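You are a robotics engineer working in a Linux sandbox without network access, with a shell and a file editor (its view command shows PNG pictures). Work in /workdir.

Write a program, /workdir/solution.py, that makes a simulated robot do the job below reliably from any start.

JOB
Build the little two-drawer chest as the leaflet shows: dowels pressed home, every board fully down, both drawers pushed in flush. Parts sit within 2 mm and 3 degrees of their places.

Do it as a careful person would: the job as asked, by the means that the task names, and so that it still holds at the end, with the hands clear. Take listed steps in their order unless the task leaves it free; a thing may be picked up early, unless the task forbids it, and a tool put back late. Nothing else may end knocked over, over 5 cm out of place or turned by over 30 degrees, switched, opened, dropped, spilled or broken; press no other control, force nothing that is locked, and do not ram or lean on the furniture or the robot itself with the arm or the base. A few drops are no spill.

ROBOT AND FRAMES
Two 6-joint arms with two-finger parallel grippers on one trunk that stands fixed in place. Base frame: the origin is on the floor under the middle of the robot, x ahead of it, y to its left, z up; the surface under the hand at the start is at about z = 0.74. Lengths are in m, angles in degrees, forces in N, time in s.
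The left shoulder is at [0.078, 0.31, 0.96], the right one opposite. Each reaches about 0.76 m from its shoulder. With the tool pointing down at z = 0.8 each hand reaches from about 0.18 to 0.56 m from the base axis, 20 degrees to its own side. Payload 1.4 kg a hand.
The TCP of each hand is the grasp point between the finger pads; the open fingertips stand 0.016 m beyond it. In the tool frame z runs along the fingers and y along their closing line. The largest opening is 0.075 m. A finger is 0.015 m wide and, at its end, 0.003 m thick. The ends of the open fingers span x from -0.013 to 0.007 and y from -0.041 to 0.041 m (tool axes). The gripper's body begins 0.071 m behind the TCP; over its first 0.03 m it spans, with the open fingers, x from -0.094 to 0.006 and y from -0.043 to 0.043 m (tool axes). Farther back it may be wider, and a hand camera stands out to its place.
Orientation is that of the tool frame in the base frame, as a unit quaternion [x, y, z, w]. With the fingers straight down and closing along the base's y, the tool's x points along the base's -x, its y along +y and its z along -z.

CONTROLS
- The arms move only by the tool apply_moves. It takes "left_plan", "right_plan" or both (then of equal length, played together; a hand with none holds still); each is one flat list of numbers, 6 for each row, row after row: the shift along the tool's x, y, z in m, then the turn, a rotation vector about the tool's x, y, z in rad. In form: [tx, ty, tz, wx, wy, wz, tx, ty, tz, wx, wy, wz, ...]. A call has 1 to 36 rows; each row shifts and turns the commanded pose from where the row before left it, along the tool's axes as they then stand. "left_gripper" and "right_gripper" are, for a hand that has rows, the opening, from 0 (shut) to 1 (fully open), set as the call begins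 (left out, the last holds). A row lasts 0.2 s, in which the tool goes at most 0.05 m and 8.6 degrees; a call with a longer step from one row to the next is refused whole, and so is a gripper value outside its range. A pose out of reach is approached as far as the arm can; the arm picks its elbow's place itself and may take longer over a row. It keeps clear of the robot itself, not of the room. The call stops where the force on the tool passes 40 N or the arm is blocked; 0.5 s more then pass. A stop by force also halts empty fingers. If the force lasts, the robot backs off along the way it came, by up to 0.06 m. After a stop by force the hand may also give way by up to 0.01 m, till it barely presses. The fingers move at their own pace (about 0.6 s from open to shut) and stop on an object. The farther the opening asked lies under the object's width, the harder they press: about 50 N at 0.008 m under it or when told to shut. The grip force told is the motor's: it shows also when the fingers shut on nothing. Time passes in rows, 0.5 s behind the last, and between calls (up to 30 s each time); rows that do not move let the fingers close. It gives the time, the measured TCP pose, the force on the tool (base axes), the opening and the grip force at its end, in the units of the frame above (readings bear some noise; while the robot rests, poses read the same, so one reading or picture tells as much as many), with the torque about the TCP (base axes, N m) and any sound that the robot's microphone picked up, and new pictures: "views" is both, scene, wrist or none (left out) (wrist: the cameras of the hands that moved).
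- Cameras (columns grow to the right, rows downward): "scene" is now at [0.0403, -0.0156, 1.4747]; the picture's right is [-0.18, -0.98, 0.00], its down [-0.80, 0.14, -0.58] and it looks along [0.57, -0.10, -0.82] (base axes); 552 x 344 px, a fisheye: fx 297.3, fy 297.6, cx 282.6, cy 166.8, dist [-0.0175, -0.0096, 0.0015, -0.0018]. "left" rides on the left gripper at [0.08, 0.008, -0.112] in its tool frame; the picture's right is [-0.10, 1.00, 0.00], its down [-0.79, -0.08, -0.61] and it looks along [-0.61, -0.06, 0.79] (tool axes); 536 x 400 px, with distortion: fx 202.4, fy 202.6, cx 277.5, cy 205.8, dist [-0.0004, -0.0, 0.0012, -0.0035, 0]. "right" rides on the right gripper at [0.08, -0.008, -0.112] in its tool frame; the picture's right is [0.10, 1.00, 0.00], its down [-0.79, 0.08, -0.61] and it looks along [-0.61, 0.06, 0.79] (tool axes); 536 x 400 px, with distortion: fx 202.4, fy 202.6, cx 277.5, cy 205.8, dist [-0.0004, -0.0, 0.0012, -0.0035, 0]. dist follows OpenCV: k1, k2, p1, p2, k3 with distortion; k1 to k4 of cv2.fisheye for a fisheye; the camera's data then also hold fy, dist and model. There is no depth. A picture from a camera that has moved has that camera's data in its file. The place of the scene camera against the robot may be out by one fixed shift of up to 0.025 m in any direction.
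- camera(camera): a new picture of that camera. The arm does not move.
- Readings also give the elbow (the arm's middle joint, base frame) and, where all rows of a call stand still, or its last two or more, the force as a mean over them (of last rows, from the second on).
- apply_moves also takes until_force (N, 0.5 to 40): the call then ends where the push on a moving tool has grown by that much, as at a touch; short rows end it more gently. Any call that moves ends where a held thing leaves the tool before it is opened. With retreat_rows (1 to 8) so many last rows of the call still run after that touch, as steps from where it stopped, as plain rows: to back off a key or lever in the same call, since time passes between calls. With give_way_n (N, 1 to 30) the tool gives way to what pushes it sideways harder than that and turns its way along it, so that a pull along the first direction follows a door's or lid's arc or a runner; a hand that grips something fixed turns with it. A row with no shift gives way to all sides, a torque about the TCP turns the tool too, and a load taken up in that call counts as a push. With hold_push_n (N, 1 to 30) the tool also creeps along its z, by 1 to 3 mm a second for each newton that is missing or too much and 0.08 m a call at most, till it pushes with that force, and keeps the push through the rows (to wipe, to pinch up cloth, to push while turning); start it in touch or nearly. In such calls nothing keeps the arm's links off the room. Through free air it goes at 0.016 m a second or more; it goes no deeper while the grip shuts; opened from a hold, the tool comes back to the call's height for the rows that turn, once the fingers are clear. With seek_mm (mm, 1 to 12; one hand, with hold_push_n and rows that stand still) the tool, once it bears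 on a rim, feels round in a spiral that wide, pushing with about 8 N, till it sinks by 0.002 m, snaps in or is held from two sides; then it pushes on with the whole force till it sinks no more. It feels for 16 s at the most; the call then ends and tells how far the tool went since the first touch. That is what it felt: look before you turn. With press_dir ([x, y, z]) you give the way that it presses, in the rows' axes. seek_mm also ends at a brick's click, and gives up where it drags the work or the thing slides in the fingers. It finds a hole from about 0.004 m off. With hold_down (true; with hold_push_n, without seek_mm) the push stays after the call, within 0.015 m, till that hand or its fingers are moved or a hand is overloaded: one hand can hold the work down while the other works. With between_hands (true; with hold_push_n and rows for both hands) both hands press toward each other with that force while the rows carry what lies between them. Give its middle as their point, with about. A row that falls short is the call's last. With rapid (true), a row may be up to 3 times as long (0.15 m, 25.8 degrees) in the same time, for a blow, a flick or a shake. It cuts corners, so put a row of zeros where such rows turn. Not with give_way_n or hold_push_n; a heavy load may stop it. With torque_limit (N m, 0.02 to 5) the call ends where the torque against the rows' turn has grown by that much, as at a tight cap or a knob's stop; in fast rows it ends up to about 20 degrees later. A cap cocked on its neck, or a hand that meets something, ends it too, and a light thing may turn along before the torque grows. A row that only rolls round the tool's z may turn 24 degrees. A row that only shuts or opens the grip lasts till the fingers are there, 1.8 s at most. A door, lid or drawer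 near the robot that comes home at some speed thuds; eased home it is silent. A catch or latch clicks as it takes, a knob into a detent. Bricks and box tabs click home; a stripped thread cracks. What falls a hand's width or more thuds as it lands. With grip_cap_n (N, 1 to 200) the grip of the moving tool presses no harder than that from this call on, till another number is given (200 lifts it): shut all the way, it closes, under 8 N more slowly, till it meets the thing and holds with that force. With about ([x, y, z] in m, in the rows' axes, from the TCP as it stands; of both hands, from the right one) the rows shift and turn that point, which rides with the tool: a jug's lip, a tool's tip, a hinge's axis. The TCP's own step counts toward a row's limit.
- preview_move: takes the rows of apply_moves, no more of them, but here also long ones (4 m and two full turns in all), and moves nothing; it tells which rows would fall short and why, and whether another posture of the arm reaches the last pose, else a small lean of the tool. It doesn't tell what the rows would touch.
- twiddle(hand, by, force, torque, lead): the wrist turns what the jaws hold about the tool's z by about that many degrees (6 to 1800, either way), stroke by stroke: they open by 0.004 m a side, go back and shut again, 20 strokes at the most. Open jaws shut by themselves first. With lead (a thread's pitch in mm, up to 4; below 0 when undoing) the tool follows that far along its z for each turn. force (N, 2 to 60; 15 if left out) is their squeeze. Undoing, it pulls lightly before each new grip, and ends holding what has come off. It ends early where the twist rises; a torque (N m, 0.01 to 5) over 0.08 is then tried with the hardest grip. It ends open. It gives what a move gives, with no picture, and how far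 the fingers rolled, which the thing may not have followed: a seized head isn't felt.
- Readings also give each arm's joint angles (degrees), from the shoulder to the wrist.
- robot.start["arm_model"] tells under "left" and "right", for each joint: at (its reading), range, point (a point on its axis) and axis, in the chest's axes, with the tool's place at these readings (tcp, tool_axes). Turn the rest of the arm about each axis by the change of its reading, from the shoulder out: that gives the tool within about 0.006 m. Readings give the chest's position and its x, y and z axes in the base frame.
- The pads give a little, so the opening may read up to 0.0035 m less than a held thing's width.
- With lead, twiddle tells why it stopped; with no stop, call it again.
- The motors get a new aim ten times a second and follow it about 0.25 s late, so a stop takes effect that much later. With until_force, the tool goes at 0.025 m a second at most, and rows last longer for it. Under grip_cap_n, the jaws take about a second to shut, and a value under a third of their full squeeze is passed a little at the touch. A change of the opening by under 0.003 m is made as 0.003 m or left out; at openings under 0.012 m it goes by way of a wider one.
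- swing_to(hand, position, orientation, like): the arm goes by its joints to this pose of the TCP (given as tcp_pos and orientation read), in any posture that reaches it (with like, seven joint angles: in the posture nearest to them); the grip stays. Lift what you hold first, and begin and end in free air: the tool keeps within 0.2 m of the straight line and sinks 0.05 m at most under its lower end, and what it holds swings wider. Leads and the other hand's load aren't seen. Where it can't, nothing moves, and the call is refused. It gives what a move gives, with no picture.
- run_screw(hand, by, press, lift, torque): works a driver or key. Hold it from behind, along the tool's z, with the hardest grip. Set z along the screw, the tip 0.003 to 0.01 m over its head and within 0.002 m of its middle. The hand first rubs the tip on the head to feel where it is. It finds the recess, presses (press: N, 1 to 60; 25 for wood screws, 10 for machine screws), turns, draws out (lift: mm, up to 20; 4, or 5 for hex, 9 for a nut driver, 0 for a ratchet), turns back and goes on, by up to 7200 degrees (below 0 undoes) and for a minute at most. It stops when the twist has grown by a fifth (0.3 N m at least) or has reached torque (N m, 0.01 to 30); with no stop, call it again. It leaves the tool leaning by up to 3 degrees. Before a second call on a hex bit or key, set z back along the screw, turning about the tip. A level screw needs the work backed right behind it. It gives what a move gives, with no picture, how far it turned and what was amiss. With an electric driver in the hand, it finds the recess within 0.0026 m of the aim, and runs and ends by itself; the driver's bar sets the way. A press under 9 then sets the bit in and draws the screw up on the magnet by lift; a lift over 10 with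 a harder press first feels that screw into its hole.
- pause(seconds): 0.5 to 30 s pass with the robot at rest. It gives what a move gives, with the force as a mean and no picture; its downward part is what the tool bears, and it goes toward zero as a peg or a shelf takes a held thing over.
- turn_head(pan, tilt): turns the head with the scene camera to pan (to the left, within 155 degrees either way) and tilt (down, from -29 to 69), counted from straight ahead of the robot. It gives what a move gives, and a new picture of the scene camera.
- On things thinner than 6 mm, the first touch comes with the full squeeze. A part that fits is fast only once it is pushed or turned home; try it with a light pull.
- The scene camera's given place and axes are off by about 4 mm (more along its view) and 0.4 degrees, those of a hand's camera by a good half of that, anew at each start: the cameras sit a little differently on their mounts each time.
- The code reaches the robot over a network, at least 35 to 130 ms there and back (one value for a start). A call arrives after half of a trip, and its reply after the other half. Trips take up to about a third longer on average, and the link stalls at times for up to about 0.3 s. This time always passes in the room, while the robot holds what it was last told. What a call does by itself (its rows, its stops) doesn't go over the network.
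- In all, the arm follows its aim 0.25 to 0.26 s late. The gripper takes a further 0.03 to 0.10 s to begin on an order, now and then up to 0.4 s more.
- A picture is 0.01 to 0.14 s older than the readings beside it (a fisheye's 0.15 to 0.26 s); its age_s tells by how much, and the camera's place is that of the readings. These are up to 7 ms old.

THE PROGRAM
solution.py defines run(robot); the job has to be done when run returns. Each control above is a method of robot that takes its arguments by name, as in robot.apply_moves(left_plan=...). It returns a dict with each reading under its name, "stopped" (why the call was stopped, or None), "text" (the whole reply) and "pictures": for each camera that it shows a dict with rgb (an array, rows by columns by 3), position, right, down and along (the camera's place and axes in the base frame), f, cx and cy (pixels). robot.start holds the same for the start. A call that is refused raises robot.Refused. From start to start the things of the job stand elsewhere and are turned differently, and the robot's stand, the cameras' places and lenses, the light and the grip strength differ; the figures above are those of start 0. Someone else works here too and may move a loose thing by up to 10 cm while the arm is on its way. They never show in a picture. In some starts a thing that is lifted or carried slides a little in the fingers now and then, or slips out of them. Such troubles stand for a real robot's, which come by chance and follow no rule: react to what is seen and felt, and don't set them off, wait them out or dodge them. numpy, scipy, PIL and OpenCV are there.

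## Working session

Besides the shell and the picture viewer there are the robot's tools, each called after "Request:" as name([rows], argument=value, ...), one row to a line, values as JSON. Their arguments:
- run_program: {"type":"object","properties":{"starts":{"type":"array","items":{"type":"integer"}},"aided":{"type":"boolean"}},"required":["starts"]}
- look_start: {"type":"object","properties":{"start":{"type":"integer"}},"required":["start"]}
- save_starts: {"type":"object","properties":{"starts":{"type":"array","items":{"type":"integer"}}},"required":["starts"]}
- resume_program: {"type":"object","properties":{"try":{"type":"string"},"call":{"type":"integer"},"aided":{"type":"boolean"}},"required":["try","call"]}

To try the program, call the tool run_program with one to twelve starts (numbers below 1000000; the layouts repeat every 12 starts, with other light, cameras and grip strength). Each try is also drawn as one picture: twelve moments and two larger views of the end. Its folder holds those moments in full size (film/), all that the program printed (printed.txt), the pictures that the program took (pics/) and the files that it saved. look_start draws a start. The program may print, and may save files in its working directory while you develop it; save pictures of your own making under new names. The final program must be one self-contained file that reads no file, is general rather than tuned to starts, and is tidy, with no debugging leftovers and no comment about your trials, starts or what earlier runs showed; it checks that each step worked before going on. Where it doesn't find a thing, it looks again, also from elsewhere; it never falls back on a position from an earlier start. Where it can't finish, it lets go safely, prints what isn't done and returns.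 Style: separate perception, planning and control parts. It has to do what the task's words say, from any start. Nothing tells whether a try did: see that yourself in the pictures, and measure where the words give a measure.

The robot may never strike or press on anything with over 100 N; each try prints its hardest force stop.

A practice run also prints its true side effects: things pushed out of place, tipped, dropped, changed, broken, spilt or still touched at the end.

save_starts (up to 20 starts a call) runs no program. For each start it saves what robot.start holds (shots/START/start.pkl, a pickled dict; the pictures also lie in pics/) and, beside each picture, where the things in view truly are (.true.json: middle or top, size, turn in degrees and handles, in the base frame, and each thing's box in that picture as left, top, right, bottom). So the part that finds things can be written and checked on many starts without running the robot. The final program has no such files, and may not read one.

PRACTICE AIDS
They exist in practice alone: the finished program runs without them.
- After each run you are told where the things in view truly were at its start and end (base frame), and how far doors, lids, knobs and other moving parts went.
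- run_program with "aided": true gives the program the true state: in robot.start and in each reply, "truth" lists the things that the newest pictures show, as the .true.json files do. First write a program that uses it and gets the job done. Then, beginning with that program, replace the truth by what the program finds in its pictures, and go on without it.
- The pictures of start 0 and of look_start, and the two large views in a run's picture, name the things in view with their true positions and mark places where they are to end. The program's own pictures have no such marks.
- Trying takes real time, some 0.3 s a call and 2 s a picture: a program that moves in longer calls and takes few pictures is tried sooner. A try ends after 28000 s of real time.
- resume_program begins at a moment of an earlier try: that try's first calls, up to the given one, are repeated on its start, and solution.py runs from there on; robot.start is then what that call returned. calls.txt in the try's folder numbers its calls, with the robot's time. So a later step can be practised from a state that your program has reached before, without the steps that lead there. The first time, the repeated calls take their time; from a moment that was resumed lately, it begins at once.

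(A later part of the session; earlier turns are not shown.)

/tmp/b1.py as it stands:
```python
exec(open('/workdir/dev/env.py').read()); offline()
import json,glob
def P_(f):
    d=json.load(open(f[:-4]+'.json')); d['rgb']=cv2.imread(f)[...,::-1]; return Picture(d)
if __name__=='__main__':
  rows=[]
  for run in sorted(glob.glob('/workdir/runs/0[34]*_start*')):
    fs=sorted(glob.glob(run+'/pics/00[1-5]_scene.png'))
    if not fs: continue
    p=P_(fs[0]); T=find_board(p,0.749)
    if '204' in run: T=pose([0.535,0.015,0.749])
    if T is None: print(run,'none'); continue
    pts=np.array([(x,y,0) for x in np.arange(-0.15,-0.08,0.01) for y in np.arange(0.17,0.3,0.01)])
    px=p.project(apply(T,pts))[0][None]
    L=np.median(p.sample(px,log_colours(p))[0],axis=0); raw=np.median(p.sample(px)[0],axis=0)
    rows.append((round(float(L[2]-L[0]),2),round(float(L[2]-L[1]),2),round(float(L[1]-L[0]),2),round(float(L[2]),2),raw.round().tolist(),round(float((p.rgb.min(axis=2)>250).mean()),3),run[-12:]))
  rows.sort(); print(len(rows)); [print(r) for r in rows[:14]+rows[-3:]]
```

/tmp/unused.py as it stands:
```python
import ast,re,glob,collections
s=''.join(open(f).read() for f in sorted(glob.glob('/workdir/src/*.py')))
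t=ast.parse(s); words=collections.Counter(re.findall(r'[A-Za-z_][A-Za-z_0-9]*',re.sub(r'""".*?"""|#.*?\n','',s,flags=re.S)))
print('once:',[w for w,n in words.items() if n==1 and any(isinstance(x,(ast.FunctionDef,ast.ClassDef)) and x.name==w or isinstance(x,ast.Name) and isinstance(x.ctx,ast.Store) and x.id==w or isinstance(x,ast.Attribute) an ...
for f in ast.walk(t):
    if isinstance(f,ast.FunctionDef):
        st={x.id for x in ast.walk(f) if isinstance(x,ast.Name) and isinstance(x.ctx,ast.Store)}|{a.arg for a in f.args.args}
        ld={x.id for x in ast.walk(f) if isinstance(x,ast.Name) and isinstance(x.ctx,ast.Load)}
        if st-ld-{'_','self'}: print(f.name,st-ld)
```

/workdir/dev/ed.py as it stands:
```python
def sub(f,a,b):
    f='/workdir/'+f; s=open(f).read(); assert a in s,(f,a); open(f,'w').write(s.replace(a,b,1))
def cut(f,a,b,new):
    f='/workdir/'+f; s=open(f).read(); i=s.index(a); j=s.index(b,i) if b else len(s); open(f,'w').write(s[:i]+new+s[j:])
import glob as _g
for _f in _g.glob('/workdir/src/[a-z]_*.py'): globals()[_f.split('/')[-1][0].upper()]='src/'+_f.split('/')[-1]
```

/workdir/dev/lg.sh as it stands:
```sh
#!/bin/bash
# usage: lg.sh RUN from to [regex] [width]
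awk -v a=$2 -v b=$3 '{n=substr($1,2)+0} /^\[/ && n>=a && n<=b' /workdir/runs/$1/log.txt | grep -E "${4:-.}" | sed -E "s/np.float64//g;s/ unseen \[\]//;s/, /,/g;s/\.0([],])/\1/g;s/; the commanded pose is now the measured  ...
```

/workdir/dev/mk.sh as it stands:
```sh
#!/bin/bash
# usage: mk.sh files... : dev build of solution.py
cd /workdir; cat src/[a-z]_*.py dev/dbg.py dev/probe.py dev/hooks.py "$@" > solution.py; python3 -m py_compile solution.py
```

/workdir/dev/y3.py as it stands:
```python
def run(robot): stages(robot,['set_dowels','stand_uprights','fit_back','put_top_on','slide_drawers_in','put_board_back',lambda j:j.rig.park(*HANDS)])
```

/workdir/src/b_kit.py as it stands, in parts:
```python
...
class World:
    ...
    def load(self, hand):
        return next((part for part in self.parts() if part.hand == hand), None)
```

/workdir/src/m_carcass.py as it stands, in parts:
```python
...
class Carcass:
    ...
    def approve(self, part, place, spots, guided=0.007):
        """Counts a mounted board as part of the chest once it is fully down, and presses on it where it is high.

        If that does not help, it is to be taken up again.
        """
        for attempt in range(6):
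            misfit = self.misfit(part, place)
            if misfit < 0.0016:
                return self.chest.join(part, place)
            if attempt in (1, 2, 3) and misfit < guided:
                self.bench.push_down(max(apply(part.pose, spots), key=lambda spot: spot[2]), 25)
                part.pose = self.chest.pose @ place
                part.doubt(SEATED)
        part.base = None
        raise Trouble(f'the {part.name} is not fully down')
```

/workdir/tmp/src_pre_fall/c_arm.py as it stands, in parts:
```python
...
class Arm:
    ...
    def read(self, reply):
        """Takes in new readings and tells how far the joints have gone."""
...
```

```bash
cd /workdir; grep -E "== (misfit|join)" runs/047_start203/log.txt | grep -v "misfit top" | cut -c1-170; python3 - <<'EOF'
import pickle,numpy as np
L=pickle.load(open('/workdir/runs/047_start203/log.pkl','rb'))
last={}
for n,(name,k,r) in enumerate(L):
    for t in r.get('truth',[]):
        if n>965 and ('chest' in t['name'] or 'back' in t['name']): last[t['name']+str(round(t['centre'][1],1))]=(t['centre'],t.get('tilt'),t.get('foot_top_z'))
for k,v in last.items(): print(k,v)
EOF
(for gc in "1.6 0.15" "0.5 -0.15"; do python3 /tmp/b2.py $gc 0 4; done > /tmp/o0.txt 2>&1 & for gc in "1.6 -0.15" "0.5 0.15"; do python3 /tmp/b2.py $gc 1 4; done > /tmp/o1.txt 2>&1; wait); cat /tmp/o0.txt /tmp/o1.txt
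```

```text
[115 225s] == join dowel ([30.6, 127.4, 20.7], [0.1, 0.1, -0.0]) ([115.0, 128.0, 21.0], 251.0, 2) ([85.0, -0.5, 0.2], [-0.0, -0.1, -0.1]) ([85.0, 0.0, 8.0], 0.0, 0)
[182 356s] == join dowel ([-41.7, 127.1, 21.0], [0.0, -0.0, 0.1]) ([43.0, 128.0, 21.0], 232.0, 1) ([84.4, 0.1, 0.6], [-0.1, 0.0, -0.2]) ([85.0, 0.0, 8.0], 0.0, 0)
[246 486s] == join dowel ([-41.4, -127.3, 21.0], [0.0, 0.2, -0.0]) ([43.0, -127.0, 21.0], -59.0, 3) ([84.9, -0.3, 0.5], [0.0, 0.0, -0.0]) ([85.0, 0.0, 8.0], 0.0, 0)
[322 644s] == join dowel ([30.5, -127.8, 20.6], [-0.0, 0.0, 0.1]) ([115.0, -127.0, 21.0], 87.0, 179) ([85.0, 0.5, 0.5], [0.1, -0.0, 0.0]) ([85.0, 0.0, 8.0], 0.0, 0)
[415 831s] == join dowel ([30.5, -0.0, 20.6], [-0.1, 0.3, -0.0]) ([115.0, 0.0, 21.0], 20.0, 2) ([84.6, 0.3, 0.7], [-0.1, 0.1, -0.1]) ([85.0, 0.0, 8.0], 0.0, 0)
[609 1197s] == join dowel ([-41.8, 0.1, 20.9], [-0.1, 0.1, -0.0]) ([43.0, 0.0, 21.0], 57.0, 1) ([85.1, 0.5, 0.5], [-0.0, -0.0, 0.0]) ([85.0, 0.0, 8.0], 0.0, 0)
[697 1353s] == misfit partition 0.2 ([0.2, 0.9, 17.1], [0.2, -0.1, -0.2]) ([79.0, 0.0, 59.0], -1.0, 0) chest ([85.1, -0.1, 0.4], [0.1, 0.0, 0.1]) ([85.0, 0.0, 8.0], 0.0, 
[697 1353s] == join partition ([0.2, 0.9, 17.1], [0.2, -0.1, -0.2]) ([79.0, 0.0, 59.0], -1.0, 0) ([85.1, -0.1, 0.4], [0.1, 0.0, 0.1]) ([85.0, 0.0, 8.0], 0.0, 0)
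[751 1459s] == misfit right side -0.4 ([0.0, -128.2, 16.5], [0.2, -0.1, 0.5]) ([84.0, -128.0, 59.0], 0.0, 0) chest ([85.3, 0.2, 0.3], [0.0, -0.1, -0.0]) ([85.0, 0.0, 8.0]
[751 1459s] == join right side ([0.0, -128.2, 16.5], [0.2, -0.1, 0.5]) ([84.0, -128.0, 59.0], 0.0, 0) ([85.3, 0.2, 0.3], [0.0, -0.1, -0.0]) ([85.0, 0.0, 8.0], 0.0, 0)
[778 1516s] == misfit left side 0.2 ([-0.2, 127.4, 16.9], [0.1, -0.2, 0.2]) ([86.0, 127.0, 59.0], -1.0, 0) chest ([85.4, -0.1, 0.4], [0.0, -0.1, -0.1]) ([85.0, 0.0, 8.0],
[778 1516s] == join left side ([-0.2, 127.4, 16.9], [0.1, -0.2, 0.2]) ([86.0, 127.0, 59.0], -1.0, 0) ([85.4, -0.1, 0.4], [0.0, -0.1, -0.1]) ([85.0, 0.0, 8.0], -1.0, 0)
[837 1641s] == misfit back -0.6 ([57.1, 0.1, 16.2], [0.3, -0.4, -90.1]) ([142.0, -1.0, 54.0], -1.0, 0) chest ([86.1, -0.3, 0.4], [-0.0, -0.2, -0.2]) ([85.0, 0.0, 8.0], -1
[837 1641s] == join back ([57.1, 0.1, 16.2], [0.3, -0.4, -90.1]) ([142.0, -1.0, 54.0], -1.0, 0) ([86.1, -0.3, 0.4], [-0.0, -0.2, -0.2]) ([85.0, 0.0, 8.0], -1.0, 0)
[967 1910s] == join top ([0.7, 0.1, 92.9], [0.1, -0.3, -0.1]) ([86.0, 0.0, 113.0], -1.0, 0) ([86.0, 0.2, -0.3], [-0.0, -0.2, 0.0]) ([85.0, 0.0, 8.0], -1.0, 0)
[1032 2055s] == join drawer ([-67.7, -63.7, 16.5], [0.1, -0.3, 1.1]) ([68.0, -64.0, 53.0], -1.0, 0) ([86.0, -0.3, 0.4], [-0.0, -0.3, 0.0]) ([85.0, 0.0, 8.0], 0.0, 0)
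[1116 2239s] == join drawer ([-68.1, 62.7, 16.9], [0.1, 0.0, -0.4]) ([69.0, 64.0, 53.0], -1.0, 0) ([86.4, 0.7, 0.5], [-0.1, -0.3, 0.1]) ([85.0, 0.0, 8.0], -1.0, 0)
chest plinth-0.1 ([0.633, -0.053, 0.757], 0, [0.749, 0.766])
chest side0.1 ([0.635, 0.074, 0.808], 0, [0.766, 0.85])
chest partition-0.1 ([0.627, -0.054, 0.808], 0, [0.766, 0.85])
chest side-0.2 ([0.632, -0.181, 0.808], 0, [0.766, 0.85])
hardboard back-0.1 ([0.691, -0.055, 0.803], 0, [0.766, 0.84])
chest top-0.1 ([0.633, -0.054, 0.861], 0, [0.841, 0.882])
chest leaflet-0.0 ([0.897, -0.03, 0.873], 0, [0.74, 1.005])
done 1.6 0.15 12
done 0.5 -0.15 12
done 1.6 -0.15 12
done 0.5 0.15 12
```

```bash
cd /workdir; cat > /tmp/e.py <<'EOF'
exec(open('dev/ed.py').read())
sub(M,"if misfit < 0.0016:","if misfit < 0.0016 + 0.0001 * attempt:")
EOF
python3 /tmp/e.py; dev/mk.sh dev/y3.py; python3 dev/mock.py 3 2>&1 | tail -3; cat src/*.py > tmp/v3.py; python3 /tmp/unused.py
```

```text
layout 3: set_dowels 674 1103; stand_uprights 872 1429; fit_back 933 1538; put_top_on 985 1627; slide_drawers_in 1153 1914; put_board_back 1187 1974; <lambda> 1189 1981; calls 1189 t 1981.2000000000005 cpu 46
once: ['__add__', '__bool__']
```

Request:
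run_program(starts=[229,230,231,232,233,234,235,236,237,238,239,240], aided=true)

```text
start 229: the program ran to its end; ended at 2325 s after 1089 calls; force stops 0; side effects: none; picture: runs/051_start229/film.png
truly, at the start (base frame, m): chest plinth middle [0.585, 0.1, 0.757], turned -90.0 degrees; chest side middle [0.5, 0.379, 0.791], turned -90.0 degrees; chest partition middle [0.494, 0.285, 0.791], turned -90.0 degrees; chest side middle [0.5, 0.332, 0.791], turned -90.0 degrees; hardboard back middle [0.5, 0.422, 0.786], turned 0.0 degrees; chest top middle [0.4, 0.1, 0.794], turned -90.0 degrees; trinket drawer middle [0.415, -0.18, 0.785], turned -90.0 degrees; trinket drawer middle [0.56, -0.184, 0.785], turned 174.0 degrees; fluted dowel middle [0.445, -0.107, 0.753], turned 38.0 degrees; fluted dowel middle [0.377, -0.053, 0.753], turned 71.0 degrees; fluted dowel middle [0.385, -0.107, 0.753], turned -83.0 degrees; blue work board middle [0.5, 0.1, 0.757], turned -90.0 degrees
truly, at the end (base frame, m): chest plinth middle [0.584, 0.101, 0.757], turned -90.0 degrees; chest side middle [0.583, 0.229, 0.808], turned -90.0 degrees; chest partition middle [0.577, 0.101, 0.808], turned -90.0 degrees; chest side middle [0.584, -0.027, 0.808], turned -90.0 degrees; chest top middle [0.583, 0.101, 0.861], turned -90.0 degrees; trinket drawer middle [0.566, 0.165, 0.802], turned -90.0 degrees; trinket drawer middle [0.565, 0.038, 0.802], turned -91.0 degrees; folded teal t-shirt middle [0.51, -0.433, 0.771], turned -89.0 degrees; purple t-shirt middle [0.529, 0.607, 0.773], its own corners (two of the hem, then the upper outer ends) [[0.551, 0.551, 0.741], [0.504, 0.601, 0.741], [0.54, 0.713, 0.744], [0.565, 0.635, 0.741]], the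 middle of its top edge [0.559, 0.62, 0.802], 18% lying open; folded teal t-shirt middle [0.518, -0.428, 0.75], turned -91.0 degrees
Trying again: the drawer is not where it was
Trying again: the drawer is not where it was
set_dowels 665 1454; stand_uprights 787 1696; Trying again: the back has not found its grooves
fit_back 872 1870; put_top_on 918 1958; slide_drawers_in 1051 2252; put_board_back 1087 2317; <lambda> 1089 2324; calls 1089 t 2324.5 cpu 121

start 230: the program ran to its end; ended at 2229 s after 1108 calls; force stops 0; side effects: none; picture: runs/051_start230/film.png
truly, at the start (base frame, m): chest plinth middle [0.585, 0.2, 0.757], turned -90.0 degrees; chest side middle [0.5, 0.479, 0.791], turned -90.0 degrees; chest partition middle [0.493, 0.385, 0.791], turned -90.0 degrees; chest side middle [0.5, 0.432, 0.791], turned -90.0 degrees; hardboard back middle [0.5, 0.522, 0.786], turned 0.0 degrees; chest top middle [0.4, 0.2, 0.794], turned -90.0 degrees; trinket drawer middle [0.394, -0.1, 0.785], turned -7.0 degrees; trinket drawer middle [0.587, -0.08, 0.785], turned -90.0 degrees; fluted dowel middle [0.48, 0.022, 0.767], turned -76.0 degrees; fluted dowel middle [0.437, -0.002, 0.753], turned 68.0 degrees; fluted dowel middle [0.58, 0.053, 0.753], turned 52.0 degrees; blue work board middle [0.5, 0.2, 0.757], turned -90.0 degrees; folded teal t-shirt middle [0.51, -0.333, 0.771], turned -89.0 degrees; folded teal t-shirt middle [0.518, -0.328, 0.75], turned -91.0 degrees
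truly, at the end (base frame, m): chest plinth middle [0.584, 0.201, 0.757], turned -89.0 degrees; chest side middle [0.582, 0.329, 0.808], turned -89.0 degrees; chest partition middle [0.578, 0.201, 0.808], turned -88.0 degrees; chest side middle [0.587, 0.073, 0.808], turned -89.0 degrees; chest top middle [0.584, 0.201, 0.861], turned -89.0 degrees; trinket drawer middle [0.565, 0.265, 0.802], turned -90.0 degrees; trinket drawer middle [0.566, 0.137, 0.802], turned -87.0 degrees; purple t-shirt middle [0.529, 0.708, 0.773], its own corners (two of the hem, then the upper outer ends) [[0.551, 0.651, 0.741], [0.504, 0.701, 0.741], [0.539, 0.813, 0.744], [0.565, 0.736, 0.741]], the middle of its top edge [0.559, 0.72, 0.802], 18% lying open; folded teal t-shirt middle [0.51, -0.333, 0.771], turned -89.0 degrees; folded teal t-shirt middle [0.518, -0.328, 0.75], turned -91.0 degrees; blue work board middle [0.497, 0.199, 0.757], turned -90.0 degrees
Trying again: the right fingers have missed their hold
Trying again: the left fingers have missed their hold
Trying again: the right fingers have missed their hold
Trying again: stopped in row 1 (right hand): the held thing left the tool
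set_dowels 743 1500; stand_uprights 871 1739; fit_back 910 1822; put_top_on 944 1885; slide_drawers_in 1075 2164; put_board_back 1106 2222; <lambda> 1108 2229; calls 1108 t 2229.3 cpu 148

start 231: the program ran to its end; ended at 1756 s after 921 calls; force stops 0; side effects: none; picture: runs/051_start231/film.png
truly, at the start (base frame, m): chest plinth middle [0.6, 0.041, 0.757], turned -90.0 degrees; chest side middle [0.516, 0.32, 0.791], turned -90.0 degrees; chest partition middle [0.509, 0.226, 0.791], turned -90.0 degrees; chest side middle [0.516, 0.273, 0.791], turned -90.0 degrees; hardboard back middle [0.516, 0.363, 0.786], turned 0.0 degrees; chest top middle [0.415, 0.041, 0.794], turned -90.0 degrees; trinket drawer middle [0.447, -0.275, 0.785], turned -91.0 degrees; trinket drawer middle [0.601, -0.239, 0.785], turned -90.0 degrees; fluted dowel middle [0.508, -0.168, 0.753], turned -148.0 degrees; fluted dowel middle [0.457, -0.179, 0.753], turned -43.0 degrees; fluted dowel middle [0.396, -0.113, 0.753], turned 98.0 degrees; blue work board middle [0.515, 0.041, 0.757], turned -90.0 degrees; folded teal t-shirt middle [0.51, -0.483, 0.771], turned -89.0 degrees; folded teal t-shirt middle [0.519, -0.478, 0.75], turned -91.0 degrees
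truly, at the end (base frame, m): chest plinth middle [0.594, 0.039, 0.757], turned -90.0 degrees; chest side middle [0.595, 0.167, 0.808], turned -90.0 degrees; chest partition middle [0.587, 0.039, 0.808], turned -90.0 degrees; chest side middle [0.593, -0.088, 0.808], turned -90.0 degrees; chest top middle [0.593, 0.039, 0.861], turned -90.0 degrees; trinket drawer middle [0.574, -0.025, 0.802], turned -89.0 degrees; trinket drawer middle [0.577, 0.103, 0.802], turned -90.0 degrees; folded teal t-shirt middle [0.51, -0.483, 0.771], turned -89.0 degrees; purple t-shirt middle [0.529, 0.558, 0.773], its own corners (two of the hem, then the upper outer ends) [[0.551, 0.501, 0.741], [0.504, 0.551, 0.741], [0.539, 0.663, 0.744], [0.565, 0.586, 0.741]], the middle of its top edge [0.559, 0.57, 0.802], 18% lying open; folded teal t-shirt middle [0.519, -0.478, 0.75], turned -91.0 degrees
Trying again: the right fingers have missed their hold
set_dowels 531 982; stand_uprights 665 1220; Trying again: the back has not found its grooves
fit_back 734 1359; put_top_on 768 1428; slide_drawers_in 884 1688; put_board_back 919 1749; <lambda> 921 1756; calls 921 t 1756.1 cpu 89

start 232: the program ran to its end; ended at 1959 s after 1064 calls; force stops 0; side effects: none; picture: runs/051_start232/film.png
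truly, at the start (base frame, m): chest plinth middle [0.584, 0.198, 0.757], turned -89.0 degrees; chest side middle [0.493, 0.475, 0.791], turned -89.0 degrees; chest partition middle [0.488, 0.381, 0.791], turned -89.0 degrees; chest side middle [0.494, 0.428, 0.791], turned -89.0 degrees; hardboard back middle [0.492, 0.518, 0.786], turned 1.0 degrees; chest top middle [0.399, 0.194, 0.794], turned -89.0 degrees; trinket drawer middle [0.377, -0.116, 0.785], turned -76.0 degrees; trinket drawer middle [0.542, -0.086, 0.785], turned 17.0 degrees; fluted dowel middle [0.437, -0.013, 0.753], turned 87.0 degrees; fluted dowel middle [0.398, -0.015, 0.753], turned -171.0 degrees; fluted dowel middle [0.474, 0.041, 0.753], turned 84.0 degrees; fluted dowel middle [0.702, 0.057, 0.744], turned -166.0 degrees; blue work board middle [0.499, 0.196, 0.757], turned -89.0 degrees; folded teal t-shirt middle [0.51, -0.333, 0.771], turned -89.0 degrees; folded teal t-shirt middle [0.518, -0.328, 0.75], turned -91.0 degrees
truly, at the end (base frame, m): chest plinth middle [0.579, 0.193, 0.757], turned -88.0 degrees; chest side middle [0.574, 0.321, 0.808], turned -88.0 degrees; chest partition middle [0.572, 0.193, 0.808], turned -88.0 degrees; chest side middle [0.583, 0.066, 0.808], turned -88.0 degrees; chest top middle [0.578, 0.193, 0.861], turned -88.0 degrees; trinket drawer middle [0.562, 0.129, 0.802], turned -89.0 degrees; trinket drawer middle [0.559, 0.257, 0.802], turned -88.0 degrees; purple t-shirt middle [0.529, 0.708, 0.773], its own corners (two of the hem, then the upper outer ends) [[0.551, 0.651, 0.741], [0.504, 0.701, 0.741], [0.539, 0.813, 0.744], [0.565, 0.736, 0.741]], the middle of its top edge [0.559, 0.72, 0.802], 18% lying open; folded teal t-shirt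 middle [0.51, -0.333, 0.771], turned -89.0 degrees; folded teal t-shirt middle [0.518, -0.328, 0.75], turned -91.0 degrees; blue work board middle [0.489, 0.195, 0.757], turned -89.0 degrees
Trying again: the chest is not where it was
set_dowels 659 1196; stand_uprights 778 1404; fit_back 819 1490; put_top_on 869 1577; slide_drawers_in 1029 1891; put_board_back 1062 1952; <lambda> 1064 1959; calls 1064 t 1959.2 cpu 96

start 233: the program ran to its end; ended at 1876 s after 932 calls; force stops 0; side effects: none; picture: runs/051_start233/film.png
truly, at the start (base frame, m): chest plinth middle [0.597, 0.155, 0.757], turned -91.0 degrees; chest side middle [0.518, 0.436, 0.791], turned -91.0 degrees; chest partition middle [0.509, 0.342, 0.791], turned -91.0 degrees; chest side middle [0.517, 0.389, 0.791], turned -91.0 degrees; hardboard back middle [0.519, 0.479, 0.786], turned -1.0 degrees; chest top middle [0.412, 0.159, 0.794], turned -91.0 degrees; trinket drawer middle [0.421, -0.121, 0.785], turned -91.0 degrees; trinket drawer middle [0.613, -0.173, 0.785], turned -96.0 degrees; fluted dowel middle [0.408, -0.019, 0.767], turned -91.0 degrees; fluted dowel middle [0.487, -0.048, 0.753], turned 76.0 degrees; fluted dowel middle [0.585, -0.044, 0.753], turned 76.0 degrees; fluted dowel middle [0.497, 0.025, 0.753], turned 10.0 degrees; folded teal t-shirt middle [0.51, -0.383, 0.771], turned -89.0 degrees; blue work board middle [0.512, 0.157, 0.757], turned -91.0 degrees; folded teal t-shirt middle [0.518, -0.378, 0.75], turned -91.0 degrees
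truly, at the end (base frame, m): chest plinth middle [0.59, 0.155, 0.757], turned -92.0 degrees; chest side middle [0.594, 0.282, 0.808], turned -92.0 degrees; chest partition middle [0.583, 0.155, 0.808], turned -91.0 degrees; chest side middle [0.587, 0.027, 0.808], turned -91.0 degrees; chest top middle [0.59, 0.155, 0.861], turned -92.0 degrees; trinket drawer middle [0.574, 0.219, 0.802], turned -92.0 degrees; trinket drawer middle [0.569, 0.091, 0.802], turned -90.0 degrees; folded teal t-shirt middle [0.51, -0.383, 0.771], turned -89.0 degrees; purple t-shirt middle [0.529, 0.658, 0.773], its own corners (two of the hem, then the upper outer ends) [[0.551, 0.601, 0.741], [0.504, 0.651, 0.741], [0.539, 0.763, 0.744], [0.565, 0.686, 0.741]], the middle of its top edge [0.559, 0.67, 0.802], 18% lying open; folded teal t-shirt middle [0.518, -0.378, 0.75], turned -91.0 degrees
set_dowels 572 1148; stand_uprights 693 1387; fit_back 733 1472; put_top_on 762 1529; slide_drawers_in 898 1810; put_board_back 930 1868; <lambda> 932 1876; calls 932 t 1875.7 cpu 98

start 234: the program ran to its end; ended at 1921 s after 1004 calls; force stops 1, the hardest at 40 N; side effects: none; picture: runs/051_start234/film.png
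truly, at the start (base frame, m): chest plinth middle [0.588, -0.048, 0.757], turned -92.0 degrees; chest side middle [0.512, 0.234, 0.791], turned -92.0 degrees; chest partition middle [0.503, 0.14, 0.791], turned -92.0 degrees; chest side middle [0.511, 0.187, 0.791], turned -92.0 degrees; hardboard back middle [0.514, 0.277, 0.786], turned -2.0 degrees; chest top middle [0.403, -0.041, 0.794], turned -92.0 degrees; trinket drawer middle [0.401, -0.335, 0.785], turned -156.0 degrees; trinket drawer middle [0.58, -0.328, 0.785], turned -92.0 degrees; fluted dowel middle [0.42, -0.194, 0.753], turned 112.0 degrees; fluted dowel middle [0.537, -0.196, 0.753], turned 50.0 degrees; fluted dowel middle [0.682, -0.267, 0.75], turned -33.0 degrees; purple t-shirt middle [0.529, 0.457, 0.773], its own corners (two of the hem, then the upper outer ends) [[0.551, 0.401, 0.741], [0.504, 0.451, 0.741], [0.54, 0.563, 0.744], [0.565, 0.485, 0.741]], the middle of its top edge [0.559, 0.47, 0.802], 18% lying open; blue work board middle [0.503, -0.045, 0.757], turned -92.0 degrees; folded teal t-shirt middle [0.51, -0.583, 0.771], turned -89.0 degrees
truly, at the end (base frame, m): chest plinth middle [0.588, -0.047, 0.757], turned -92.0 degrees; chest side middle [0.594, 0.081, 0.808], turned -93.0 degrees; chest partition middle [0.582, -0.047, 0.808], turned -93.0 degrees; chest side middle [0.582, -0.175, 0.808], turned -92.0 degrees; chest top middle [0.588, -0.047, 0.861], turned -93.0 degrees; trinket drawer middle [0.572, 0.018, 0.802], turned -94.0 degrees; trinket drawer middle [0.567, -0.109, 0.802], turned -92.0 degrees; folded teal t-shirt middle [0.51, -0.583, 0.771], turned -89.0 degrees; purple t-shirt middle [0.529, 0.457, 0.773], its own corners (two of the hem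, then the upper outer ends) [[0.551, 0.401, 0.741], [0.504, 0.451, 0.741], [0.54, 0.563, 0.744], [0.565, 0.485, 0.741]], the middle of its top edge [0.559, 0.47, 0.802], 18% lying open; folded teal t-shirt middle [0.518, -0.578, 0.75], turned -91.0 degrees
Trying again: stopped in row 1 (right hand): the force on the tool passed its limit at 40 N (the readings are from after the stop)
Trying again: no loose dowel can be taken
set_dowels 587 1097; stand_uprights 741 1391; fit_back 796 1503; put_top_on 834 1575; Trying again: the drawer has caught on its way in
slide_drawers_in 973 1862; put_board_back 1002 1914; <lambda> 1004 1921; calls 1004 t 1921.4 cpu 108

start 235: the program ran to its end; ended at 1799 s after 902 calls; force stops 0; side effects: none; picture: runs/051_start235/film.png
truly, at the start (base frame, m): chest plinth middle [0.571, 0.168, 0.757], turned -89.0 degrees; chest side middle [0.482, 0.446, 0.791], turned -89.0 degrees; chest partition middle [0.477, 0.352, 0.791], turned -89.0 degrees; chest side middle [0.483, 0.399, 0.791], turned -89.0 degrees; hardboard back middle [0.482, 0.489, 0.786], turned 1.0 degrees; chest top middle [0.386, 0.166, 0.794], turned -89.0 degrees; trinket drawer middle [0.404, -0.114, 0.785], turned -89.0 degrees; trinket drawer middle [0.607, -0.119, 0.785], turned -146.0 degrees; fluted dowel middle [0.395, -0.045, 0.753], turned 62.0 degrees; fluted dowel middle [0.483, 0.054, 0.753], turned 76.0 degrees; fluted dowel middle [0.436, 0.008, 0.753], turned -91.0 degrees; fluted dowel middle [0.678, 0.117, 0.744], turned 14.0 degrees; fluted dowel middle [0.416, -0.034, 0.753], turned 76.0 degrees; blue work board middle [0.486, 0.167, 0.757], turned -89.0 degrees; folded teal t-shirt middle [0.51, -0.383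, 0.771], turned -89.0 degrees; folded teal t-shirt middle [0.518, -0.378, 0.75], turned -91.0 degrees
truly, at the end (base frame, m): chest plinth middle [0.453, 0.168, 0.757], turned -89.0 degrees; chest side middle [0.451, 0.3, 0.809], turned -89.0 degrees; chest partition middle [0.446, 0.168, 0.808], turned -89.0 degrees; chest side middle [0.454, 0.04, 0.808], turned -90.0 degrees; hardboard back middle [0.51, 0.172, 0.835], turned 91.0 degrees; chest top middle [0.269, 0.194, 0.794], turned -90.0 degrees; trinket drawer middle [0.241, -0.159, 0.785], turned -89.0 degrees; trinket drawer middle [0.488, -0.119, 0.785], turned -146.0 degrees; folded teal t-shirt middle [0.51, -0.383, 0.771], turned -89.0 degrees; purple t-shirt middle [0.529, 0.658, 0.773], its own corners (two of the hem, then the upper outer ends) [[0.551, 0.601, 0.741], [0.504, 0.651, 0.741], [0.539, 0.763, 0.744], [0.565, 0.686, 0.741]], the middle of its top edge [0.559, 0.67, 0.802], 18% lying open; folded teal t-shirt middle [0.518, -0.378, 0.75], turned -91.0 degrees; blue work board middle [0.367, 0.167, 0.757], turned -90.0 degrees
Trying again: the left fingers have missed their hold
Trying again: no loose dowel can be taken
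set_dowels 711 1413; stand_uprights 838 1649; Trying again: the back does not show on the chest
Trying again: no hand can bring the back to its place
Trying again: no hand can bring the back to its place
Trying again: no hand can bring the back to its place
Trying again: no hand can bring the back to its place
Trying again: no hand can bring the back to its place
FAILED fit_back k(back)
    ~~~~~~~~~~~~~~^^^^^^
  File "solution.py", line 3123, in take_back
    raise Trouble('no hand can bring the back to its place')
<run_path>.Trouble: no hand can bring the back to its place

calls 902 t 1799.0 cpu 116

start 236: the program ran to its end; ended at 1801 s after 923 calls; force stops 0; side effects: none; picture: runs/051_start236/film.png
truly, at the start (base frame, m): chest plinth middle [0.6, -0.012, 0.757], turned -91.0 degrees; chest side middle [0.521, 0.269, 0.791], turned -91.0 degrees; chest partition middle [0.512, 0.175, 0.791], turned -91.0 degrees; chest side middle [0.52, 0.222, 0.791], turned -91.0 degrees; hardboard back middle [0.522, 0.312, 0.786], turned -1.0 degrees; chest top middle [0.415, -0.008, 0.794], turned -91.0 degrees; trinket drawer middle [0.425, -0.288, 0.785], turned -91.0 degrees; trinket drawer middle [0.568, -0.29, 0.785], turned 178.0 degrees; fluted dowel middle [0.429, -0.216, 0.753], turned 95.0 degrees; fluted dowel middle [0.628, -0.167, 0.753], turned 60.0 degrees; fluted dowel middle [0.597, -0.163, 0.753], turned 101.0 degrees; fluted dowel middle [0.651, -0.228, 0.753], turned 146.0 degrees; blue work board middle [0.515, -0.01, 0.757], turned -91.0 degrees
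truly, at the end (base frame, m): chest plinth middle [0.592, -0.014, 0.757], turned -92.0 degrees; chest side middle [0.596, 0.114, 0.808], turned -92.0 degrees; chest partition middle [0.586, -0.014, 0.808], turned -92.0 degrees; chest side middle [0.588, -0.142, 0.808], turned -91.0 degrees; chest top middle [0.592, -0.014, 0.861], turned -92.0 degrees; trinket drawer middle [0.575, 0.051, 0.802], turned -93.0 degrees; trinket drawer middle [0.572, -0.077, 0.802], turned -91.0 degrees; folded teal t-shirt middle [0.51, -0.533, 0.771], turned -89.0 degrees; purple t-shirt middle [0.529, 0.507, 0.773], its own corners (two of the hem, then the upper outer ends) [[0.551, 0.451, 0.741], [0.504, 0.501, 0.741], [0.54, 0.613, 0.744], [0.565, 0.535, 0.741]], the middle of its top edge [0.559, 0.52, 0.802], 18% lying open; folded teal t-shirt middle [0.518, -0.528, 0.75], turned -91.0 degrees
set_dowels 510 961; stand_uprights 656 1235; fit_back 714 1356; put_top_on 749 1421; Trying again: the right hand finds no free way
slide_drawers_in 888 1729; put_board_back 921 1793; <lambda> 923 1800; calls 923 t 1800.5 cpu 96

start 237: the program ran to its end; ended at 1953 s after 1003 calls; force stops 0; side effects: none; picture: runs/051_start237/film.png
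truly, at the start (base frame, m): chest plinth middle [0.585, 0.1, 0.757], turned -90.0 degrees; chest side middle [0.5, 0.379, 0.791], turned -90.0 degrees; chest partition middle [0.493, 0.285, 0.791], turned -90.0 degrees; chest side middle [0.5, 0.332, 0.791], turned -90.0 degrees; hardboard back middle [0.5, 0.422, 0.786], turned 0.0 degrees; chest top middle [0.4, 0.1, 0.794], turned -90.0 degrees; trinket drawer middle [0.415, -0.18, 0.785], turned -90.0 degrees; trinket drawer middle [0.582, -0.2, 0.785], turned 78.0 degrees; fluted dowel middle [0.492, -0.018, 0.753], turned -57.0 degrees; fluted dowel middle [0.442, -0.048, 0.753], turned -50.0 degrees; fluted dowel middle [0.478, -0.049, 0.753], turned 87.0 degrees; fluted dowel middle [0.585, -0.056, 0.753], turned 99.0 degrees; folded teal t-shirt middle [0.51, -0.433, 0.771], turned -89.0 degrees; folded teal t-shirt middle [0.518, -0.428, 0.75], turned -91.0 degrees; purple t-shirt middle [0.529, 0.608, 0.773], its own corners (two of the hem, then the upper outer ends) [[0.551, 0.551, 0.741], [0.504, 0.601, 0.741], [0.539, 0.713, 0.744], [0.565, 0.636, 0.741]], the middle of its top edge [0.559, 0.62, 0.802], 18% lying open
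truly, at the end (base frame, m): chest plinth middle [0.577, 0.099, 0.757], turned -91.0 degrees; chest side middle [0.579, 0.227, 0.808], turned -91.0 degrees; chest partition middle [0.571, 0.099, 0.808], turned -91.0 degrees; chest side middle [0.576, -0.029, 0.808], turned -90.0 degrees; chest top middle [0.577, 0.099, 0.861], turned -91.0 degrees; trinket drawer middle [0.56, 0.163, 0.802], turned -92.0 degrees; trinket drawer middle [0.559, 0.035, 0.802], turned -90.0 degrees; folded teal t-shirt middle [0.51, -0.433, 0.771], turned -89.0 degrees; purple t-shirt middle [0.529, 0.608, 0.773], its own corners (two of the hem, then the upper outer ends) [[0.551, 0.551, 0.741], [0.504, 0.601, 0.741], [0.539, 0.713, 0.744], [0.565, 0.636, 0.741]], the middle of its top edge [0.559, 0.62, 0.802], 18% lying open; folded teal t-shirt middle [0.518, -0.428, 0.75], turned -91.0 degrees
set_dowels 569 1089; Trying again: the left side is not fully down
stand_uprights 741 1425; fit_back 781 1511; put_top_on 818 1591; Trying again: stopped in row 6 (right hand): the held thing left the tool
slide_drawers_in 970 1887; put_board_back 1001 1946; <lambda> 1003 1954; calls 1003 t 1953.5 cpu 106

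start 238: the program ran to its end; ended at 1838 s after 952 calls; force stops 0; side effects: none; picture: runs/051_start238/film.png
truly, at the start (base frame, m): chest plinth middle [0.585, -0.05, 0.757], turned -90.0 degrees; chest side middle [0.5, 0.229, 0.791], turned -90.0 degrees; chest partition middle [0.493, 0.135, 0.791], turned -90.0 degrees; chest side middle [0.5, 0.182, 0.791], turned -90.0 degrees; hardboard back middle [0.5, 0.272, 0.786], turned 0.0 degrees; chest top middle [0.4, -0.05, 0.794], turned -90.0 degrees; trinket drawer middle [0.397, -0.354, 0.785], turned -157.0 degrees; trinket drawer middle [0.687, -0.346, 0.785], turned -104.0 degrees; fluted dowel middle [0.416, -0.201, 0.753], turned -71.0 degrees; fluted dowel middle [0.44, -0.228, 0.767], turned -90.0 degrees; fluted dowel middle [0.498, -0.277, 0.753], turned -57.0 degrees; fluted dowel middle [0.557, -0.292, 0.753], turned -79.0 degrees; fluted dowel middle [0.707, -0.133, 0.744], turned -21.0 degrees; purple t-shirt middle [0.529, 0.457, 0.773], its own corners (two of the hem, then the upper outer ends) [[0.551, 0.401, 0.741], [0.504, 0.451, 0.741], [0.54, 0.563, 0.744], [0.565, 0.485, 0.741]], the middle of its top edge [0.559, 0.47, 0.802], 18% lying open; blue work board middle [0.5, -0.05, 0.757], turned -90.0 degrees; folded teal t-shirt middle [0.51, -0.583, 0.771], turned -89.0 degrees
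truly, at the end (base frame, m): chest plinth middle [0.587, -0.053, 0.757], turned -90.0 degrees; chest side middle [0.588, 0.075, 0.808], turned -90.0 degrees; chest partition middle [0.581, -0.053, 0.808], turned -91.0 degrees; chest side middle [0.586, -0.181, 0.808], turned -90.0 degrees; chest top middle [0.587, -0.053, 0.861], turned -90.0 degrees; trinket drawer middle [0.569, 0.011, 0.802], turned -92.0 degrees; trinket drawer middle [0.569, -0.116, 0.802], turned -90.0 degrees; folded teal t-shirt middle [0.51, -0.583, 0.771], turned -89.0 degrees; purple t-shirt middle [0.529, 0.457, 0.773], its own corners (two of the hem, then the upper outer ends) [[0.551, 0.401, 0.741], [0.504, 0.451, 0.741], [0.54, 0.563, 0.744], [0.565, 0.485, 0.741]], the middle of its top edge [0.559, 0.47, 0.802], 18% lying open; folded teal t-shirt middle [0.518, -0.578, 0.75], turned -91.0 degrees
set_dowels 520 991; stand_uprights 675 1278; fit_back 733 1392; put_top_on 774 1467; slide_drawers_in 912 1766; put_board_back 950 1830; <lambda> 952 1838; calls 952 t 1837.9 cpu 103

start 239: the program ran to its end; ended at 1355 s after 685 calls; force stops 0; side effects: none; picture: runs/051_start239/film.png
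truly, at the start (base frame, m): chest plinth middle [0.635, -0.05, 0.757], turned -90.0 degrees; chest side middle [0.55, 0.229, 0.791], turned -90.0 degrees; chest partition middle [0.543, 0.135, 0.791], turned -90.0 degrees; chest side middle [0.55, 0.182, 0.791], turned -90.0 degrees; hardboard back middle [0.55, 0.272, 0.786], turned 0.0 degrees; chest top middle [0.45, -0.05, 0.794], turned -90.0 degrees; trinket drawer middle [0.424, -0.352, 0.785], turned -138.0 degrees; trinket drawer middle [0.642, -0.362, 0.785], turned -101.0 degrees; fluted dowel middle [0.552, -0.256, 0.753], turned 55.0 degrees; fluted dowel middle [0.703, -0.229, 0.753], turned -54.0 degrees; fluted dowel middle [0.45, -0.205, 0.753], turned 82.0 degrees; fluted dowel middle [0.743, -0.127, 0.744], turned 2.0 degrees; fluted dowel middle [0.556, -0.204, 0.753], turned 70.0 degrees; blue work board middle [0.55, -0.05, 0.757], turned -90.0 degrees
truly, at the end (base frame, m): chest plinth middle [0.506, -0.05, 0.757], turned -90.0 degrees; chest side middle [0.421, 0.229, 0.791], turned -90.0 degrees; chest partition middle [0.415, 0.135, 0.791], turned -90.0 degrees; chest side middle [0.421, 0.182, 0.791], turned -90.0 degrees; hardboard back middle [0.421, 0.272, 0.786], turned 0.0 degrees; chest top middle [0.322, -0.02, 0.794], turned -90.0 degrees; trinket drawer middle [0.295, -0.352, 0.785], turned -138.0 degrees; trinket drawer middle [0.513, -0.362, 0.785], turned -101.0 degrees; fluted dowel middle [0.536, -0.05, 0.77], turned -41.0 degrees; fluted dowel middle [0.464, -0.177, 0.77], turned 155.0 degrees; fluted dowel middle [0.537, 0.078, 0.77], turned 14.0 degrees; fluted dowel middle [0.786, -0.122, 0.744], turned -166.0 degrees; chest leaflet middle [0.897, -0.03,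 0.873], turned -93.0 degrees; blue work board middle [0.421, -0.05, 0.757], turned -90.0 degrees; purple t-shirt middle [0.579, 0.457, 0.773], its own corners (two of the hem, then the upper outer ends) [[0.601, 0.401, 0.741], [0.554, 0.451, 0.741], [0.59, 0.563, 0.744], [0.615, 0.485, 0.741]], the middle of its top edge [0.609, 0.47, 0.802], 18% lying open
Trying again: the right fingers have missed their hold
Trying again: the right fingers have missed their hold
Trying again: no loose dowel can be taken
Trying again: no loose dowel can be taken
Trying again: no loose dowel can be taken
Trying again: no loose dowel can be taken
Trying again: no loose dowel can be taken
Trying again: no loose dowel can be taken
Trying again: no loose dowel can be taken
Trying again: no loose dowel can be taken
Trying again: no loose dowel can be taken
Trying again: no loose dowel can be taken
Trying again: no loose dowel can be taken
Trying again: no loose dowel can be taken
Trying again: no loose dowel can be taken
Trying again: no loose dowel can be taken
Trying again: no loose dowel can be taken
Trying again: no loose dowel can be taken
Trying again: no loose dowel can be taken
Trying again: no loose dowel can be taken
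Trying again: no loose dowel can be taken
Trying again: no loose dowel can be taken
Trying again: no loose dowel can be taken
Trying again: no loose dowel can be taken
FAILED set_dowels 
    return self.take_next()
           ~~~~~~~~~~~~~~^^
  File "solution.py", line 2785, in take_next
    raise Trouble('no loose dowel can be taken')
<run_path>.Trouble: no loose dowel can be taken

calls 685 t 1355.1 cpu 102

start 240: the program ran to its end; ended at 1856 s after 962 calls; force stops 0; side effects: none; picture: runs/051_start240/film.png
truly, at the start (base frame, m): chest plinth middle [0.62, 0.015, 0.757], turned -90.0 degrees; chest side middle [0.535, 0.294, 0.791], turned -90.0 degrees; chest partition middle [0.528, 0.2, 0.791], turned -90.0 degrees; chest side middle [0.535, 0.247, 0.791], turned -90.0 degrees; hardboard back middle [0.535, 0.337, 0.786], turned 0.0 degrees; chest top middle [0.435, 0.015, 0.794], turned -90.0 degrees; trinket drawer middle [0.451, -0.265, 0.785], turned -90.0 degrees; trinket drawer middle [0.623, -0.265, 0.785], turned -90.0 degrees; fluted dowel middle [0.51, -0.143, 0.753], turned 88.0 degrees; fluted dowel middle [0.46, -0.189, 0.753], turned 73.0 degrees; fluted dowel middle [0.709, -0.187, 0.753], turned 15.0 degrees; fluted dowel middle [0.67, -0.186, 0.753], turned -4.0 degrees; fluted dowel middle [0.737, -0.126, 0.744], turned 5.0 degrees; fluted dowel middle [0.534, -0.136, 0.753], turned 57.0 degrees; blue work board middle [0.535, 0.015, 0.757], turned -90.0 degrees; folded teal t-shirt middle [0.56, -0.483, 0.771], turned -89.0 degrees
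truly, at the end (base frame, m): chest plinth middle [0.62, 0.016, 0.757], turned -90.0 degrees; chest side middle [0.621, 0.143, 0.808], turned -91.0 degrees; chest partition middle [0.613, 0.016, 0.808], turned -91.0 degrees; chest side middle [0.619, -0.112, 0.808], turned -91.0 degrees; chest top middle [0.619, 0.016, 0.861], turned -90.0 degrees; trinket drawer middle [0.601, 0.08, 0.802], turned -92.0 degrees; trinket drawer middle [0.6, -0.048, 0.802], turned -92.0 degrees; folded teal t-shirt middle [0.56, -0.483, 0.771], turned -89.0 degrees; purple t-shirt middle [0.579, 0.557, 0.773], its own corners (two of the hem, then the upper outer ends) [[0.601, 0.501, 0.741], [0.554, 0.551, 0.741], [0.59, 0.663, 0.744], [0.615, 0.585, 0.741]], the middle of its top edge [0.609, 0.57, 0.802], 18% lying open; folded teal t-shirt middle [0.568, -0.478, 0.75], turned -91.0 degrees
set_dowels 602 1131; stand_uprights 717 1343; fit_back 768 1442; put_top_on 801 1511; slide_drawers_in 927 1783; put_board_back 960 1848; <lambda> 962 1856; calls 962 t 1855.7 cpu 100
```

```bash
cd /workdir; python3 dev/ends.py 051 | cut -c1-200; dev/lg.sh 051_start235 838 902 . 200 | grep -v "settle" | tail -62
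```

```text
051_start229 dowel z [21, 21, 21, 21, 21, 21] est [[-0.7, -1.3], [-0.4, 0.2]] true 10 [-0.7  0.1  0.9  0.3] troubles 3
051_start230 dowel z [21, 21, 21, 21, 21, 21] est [[-0.8, 1.4], [-0.5, 0.0]] true 10 [-1.1 -0.2 -0.6  0.6] troubles 4
051_start231 dowel z [21, 21, 21, 21, 21, 21] est [[-0.8, 1.4], [-0.5, -0.2]] true 11 [-1.2 -0.4  0.8 -0.7] troubles 2
051_start232 dowel z [21, 21, 21, 21, 21, 21] est [[-0.5, -1.0], [0.4, 0.7]] true 11 [-0.7 -0.1  0.6  0.3] troubles 1
051_start233 dowel z [21, 21, 21, 21, 21, 21] est [[-0.8, 1.1], [-0.4, -1.1]] true 11 [-1.3 -0.6  0.7  0.6] troubles 0
051_start234 dowel z [21, 21, 21, 21, 21, 21] est [[-0.3, 0.3], [-0.6, -1.2]] true 10 [ 0.6  0.3 -0.8  0.4] troubles 3
051_start236 dowel z [21, 21, 21, 21, 21, 21] est [[-0.8, -0.1], [-1.0, -0.7]] true 11 [ 0.6  0.1 -0.8  0.2] troubles 1
051_start237 dowel z [21, 21, 21, 21, 21, 21] est [[-0.1, -0.1], [-0.1, -0.6]] true 10 [ 0.9 -0.4 -0.5  0.3] troubles 2
051_start238 dowel z [21, 21, 21, 21, 21, 21] est [[-0.3, 0.8], [-1.2, -1.0]] true 11 [ 0.9  0.5 -0.6  0.5] troubles 0
051_start240 dowel z [21, 21, 21, 21, 21, 21] est [[-0.9, -1.0], [-0.9, -1.5]] true 12 [-0.9  0.2 -1.1  0.4] troubles 0
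838 == take back ([0,323.4,-0.1],[0.1,0.1,-0.2]) ([-2,322,37],90,0) left -1.6 [28.3,0,70.7] [-0.21  0.   -0.98]
840 look l [(125,148)]
842 look l [(134,153)]
844 look l [(110,135)]
845 fingers l 0.0 2.2 tip [24.5,323.5,53.1]
847 look l [(138,146)] ('held',(32,29),[12.6,0.1,73.1],[0.21,0,-0.98])
849 look l [(166,175)] ('held',(31,27),[13.5,-0.1,72.8],[0.2,0,-0.98])
849 vantage r back 0.9 [83.2,-208.5,158.2]
851 look l [(166,175),(211,229)] ('held',(68,63),[13.1,-0.1,72.1],[0.21,0,-0.98])
853 look l [(167,179),(216,232)] ('held',(70,62),[13.2,-0.1,72],[0.21,0,-0.98])
853 hover back ([62.7,8.7,100],[2.8,-2.3,89.5]) ([148,8,136],180,3) q [-4,41,64,71,8,-96]
854 glide back [[5.4,-115.5,-9.8],[6.9,133.2,3.6]] [4,-1,0]
855 glide back [[4.3,-122.1,-9.3],[6.1,126.6,2.3]] [3,0,-1]
856 glide back [[-3.3,-122.8,-7.2],[4.9,125.8,5.3]] [2,0,-1]
858 glide back [[-1.3,-124,-9.2],[5.6,124.5,5.2]] [0,1,0]
859 glide back [[-0.9,-124.9,-13.2],[4.2,123.7,0.1]] [2,-1,2]
860 glide back [[0.6,-125.5,-13.8],[1.7,123.2,-1.7]] [3,0,3]
861 glide back [[0.9,-126.4,-12.6],[0.8,122.4,-3.9]] [-4,0,6]
862 glide back [[-1.2,-126.1,-12.7],[-7.6,122.6,-1.7]] [-2,0,-2]
863 glide back [[0.4,-124.7,-15.6],[-4.8,124,-4.8]] [1,-2,7]
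865 glide back [[0.6,-125.2,-11.8],[-3.3,123.8,-12.8]] [0,-1,6]
865 lower back 60.0 stays 3.0 ([55.7,-0.7,79.7],[0.3,0.7,90.9]) [0,-1,6]
866 look l [(153,178),(178,221)] ('held',(63,34),[10.2,-0.2,71.4],[0.23,0.01,-0.97])
867 glide back [[-0.6,-128.8,-23.9],[-1.9,120.2,-29]] [-2,-2,7]
867 lower back 45.0 stays 3.9 ([55.7,-4.3,65.5],[-0.6,1.2,90.3]) [-2,-2,7]
868 glide back [[-4.1,-135.5,-23.9],[-2.5,112.9,-40.8]] [-4,6,26]
868 lower back 25.0 stays 18.0 ([53.7,-11.3,59.7],[-3.1,3.1,89.6]) [-4,6,26]
869 press l (8,) None [-1,2,8] [142,19.6,108.1] [([142.4,-5.4,57.7],[-2.5,1.3,89.5])]
872 fingers l 14.2 14.3 tip [142.1,19.6,108.7]
874 look l [(158,180),(173,210)]
874 vantage l back 0.8 [15,-16.2,213.2]
874 vantage r back 1.1 [-12.4,2,248.1]
877 look l [(69,135)] unseen [('work board',(14,6)),('back',(41,4))]
877 vantage l back 0.9 [-53.3,34.9,190.6]
877 vantage r back 1.1 [24.7,-142.7,191]
879 look l [(162,209)] unseen [('back',(32,2))]
879 vantage l back 0.9 [-78.5,-1,171.5]
879 vantage r back 0.9 [-42.6,-18.1,208.9]
882 look r [(107,174)] unseen [('back',(31,2))]
882 TROUBLE the back does not show on the chest
882 == recover 
884 == relocate ['back']
887 look l [(93,133)] unseen [('back',(40,3))]
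887 == recognise back left False ([0,323.2,-0.1],[0.2,0.1,-0.1]) ([143,5,86],181,16)
889 look l [(144,193)] unseen [('back',(30,6))]
889 == recognise back left False ([142.3,0.8,58.7],[0.7,-1.5,89.6]) ([143,5,86],181,16)
891 == scene [0.4,-2.3]
891 == recognise back None True ([114.7,8.8,59],[19.5,12.2,80.8]) ([143,5,86],181,16)
891 == relocated [('drawer',([-179.8,-325.7,0.1],[-0.1,-0.1,0.5])),('drawer',([91.4,-246.1,0.1],[-0.1,-0.1,-56.2])),('top',([-98.5,28.2,24.9],[-0,-0.2,-0.1]))]
891 TROUBLE no hand can bring the back to its place
891 == recover 
894 == scene [0.2,-2.2]
894 TROUBLE no hand can bring the back to its place
894 == recover 
896 TROUBLE no hand can bring the back to its place
896 == recover 
898 TROUBLE no hand can bring the back to its place
898 == recover 
900 TROUBLE no hand can bring the back to its place
900 == recover 
902 TROUBLE no hand can bring the back to its place
902 Traceback (most recent call last):
```

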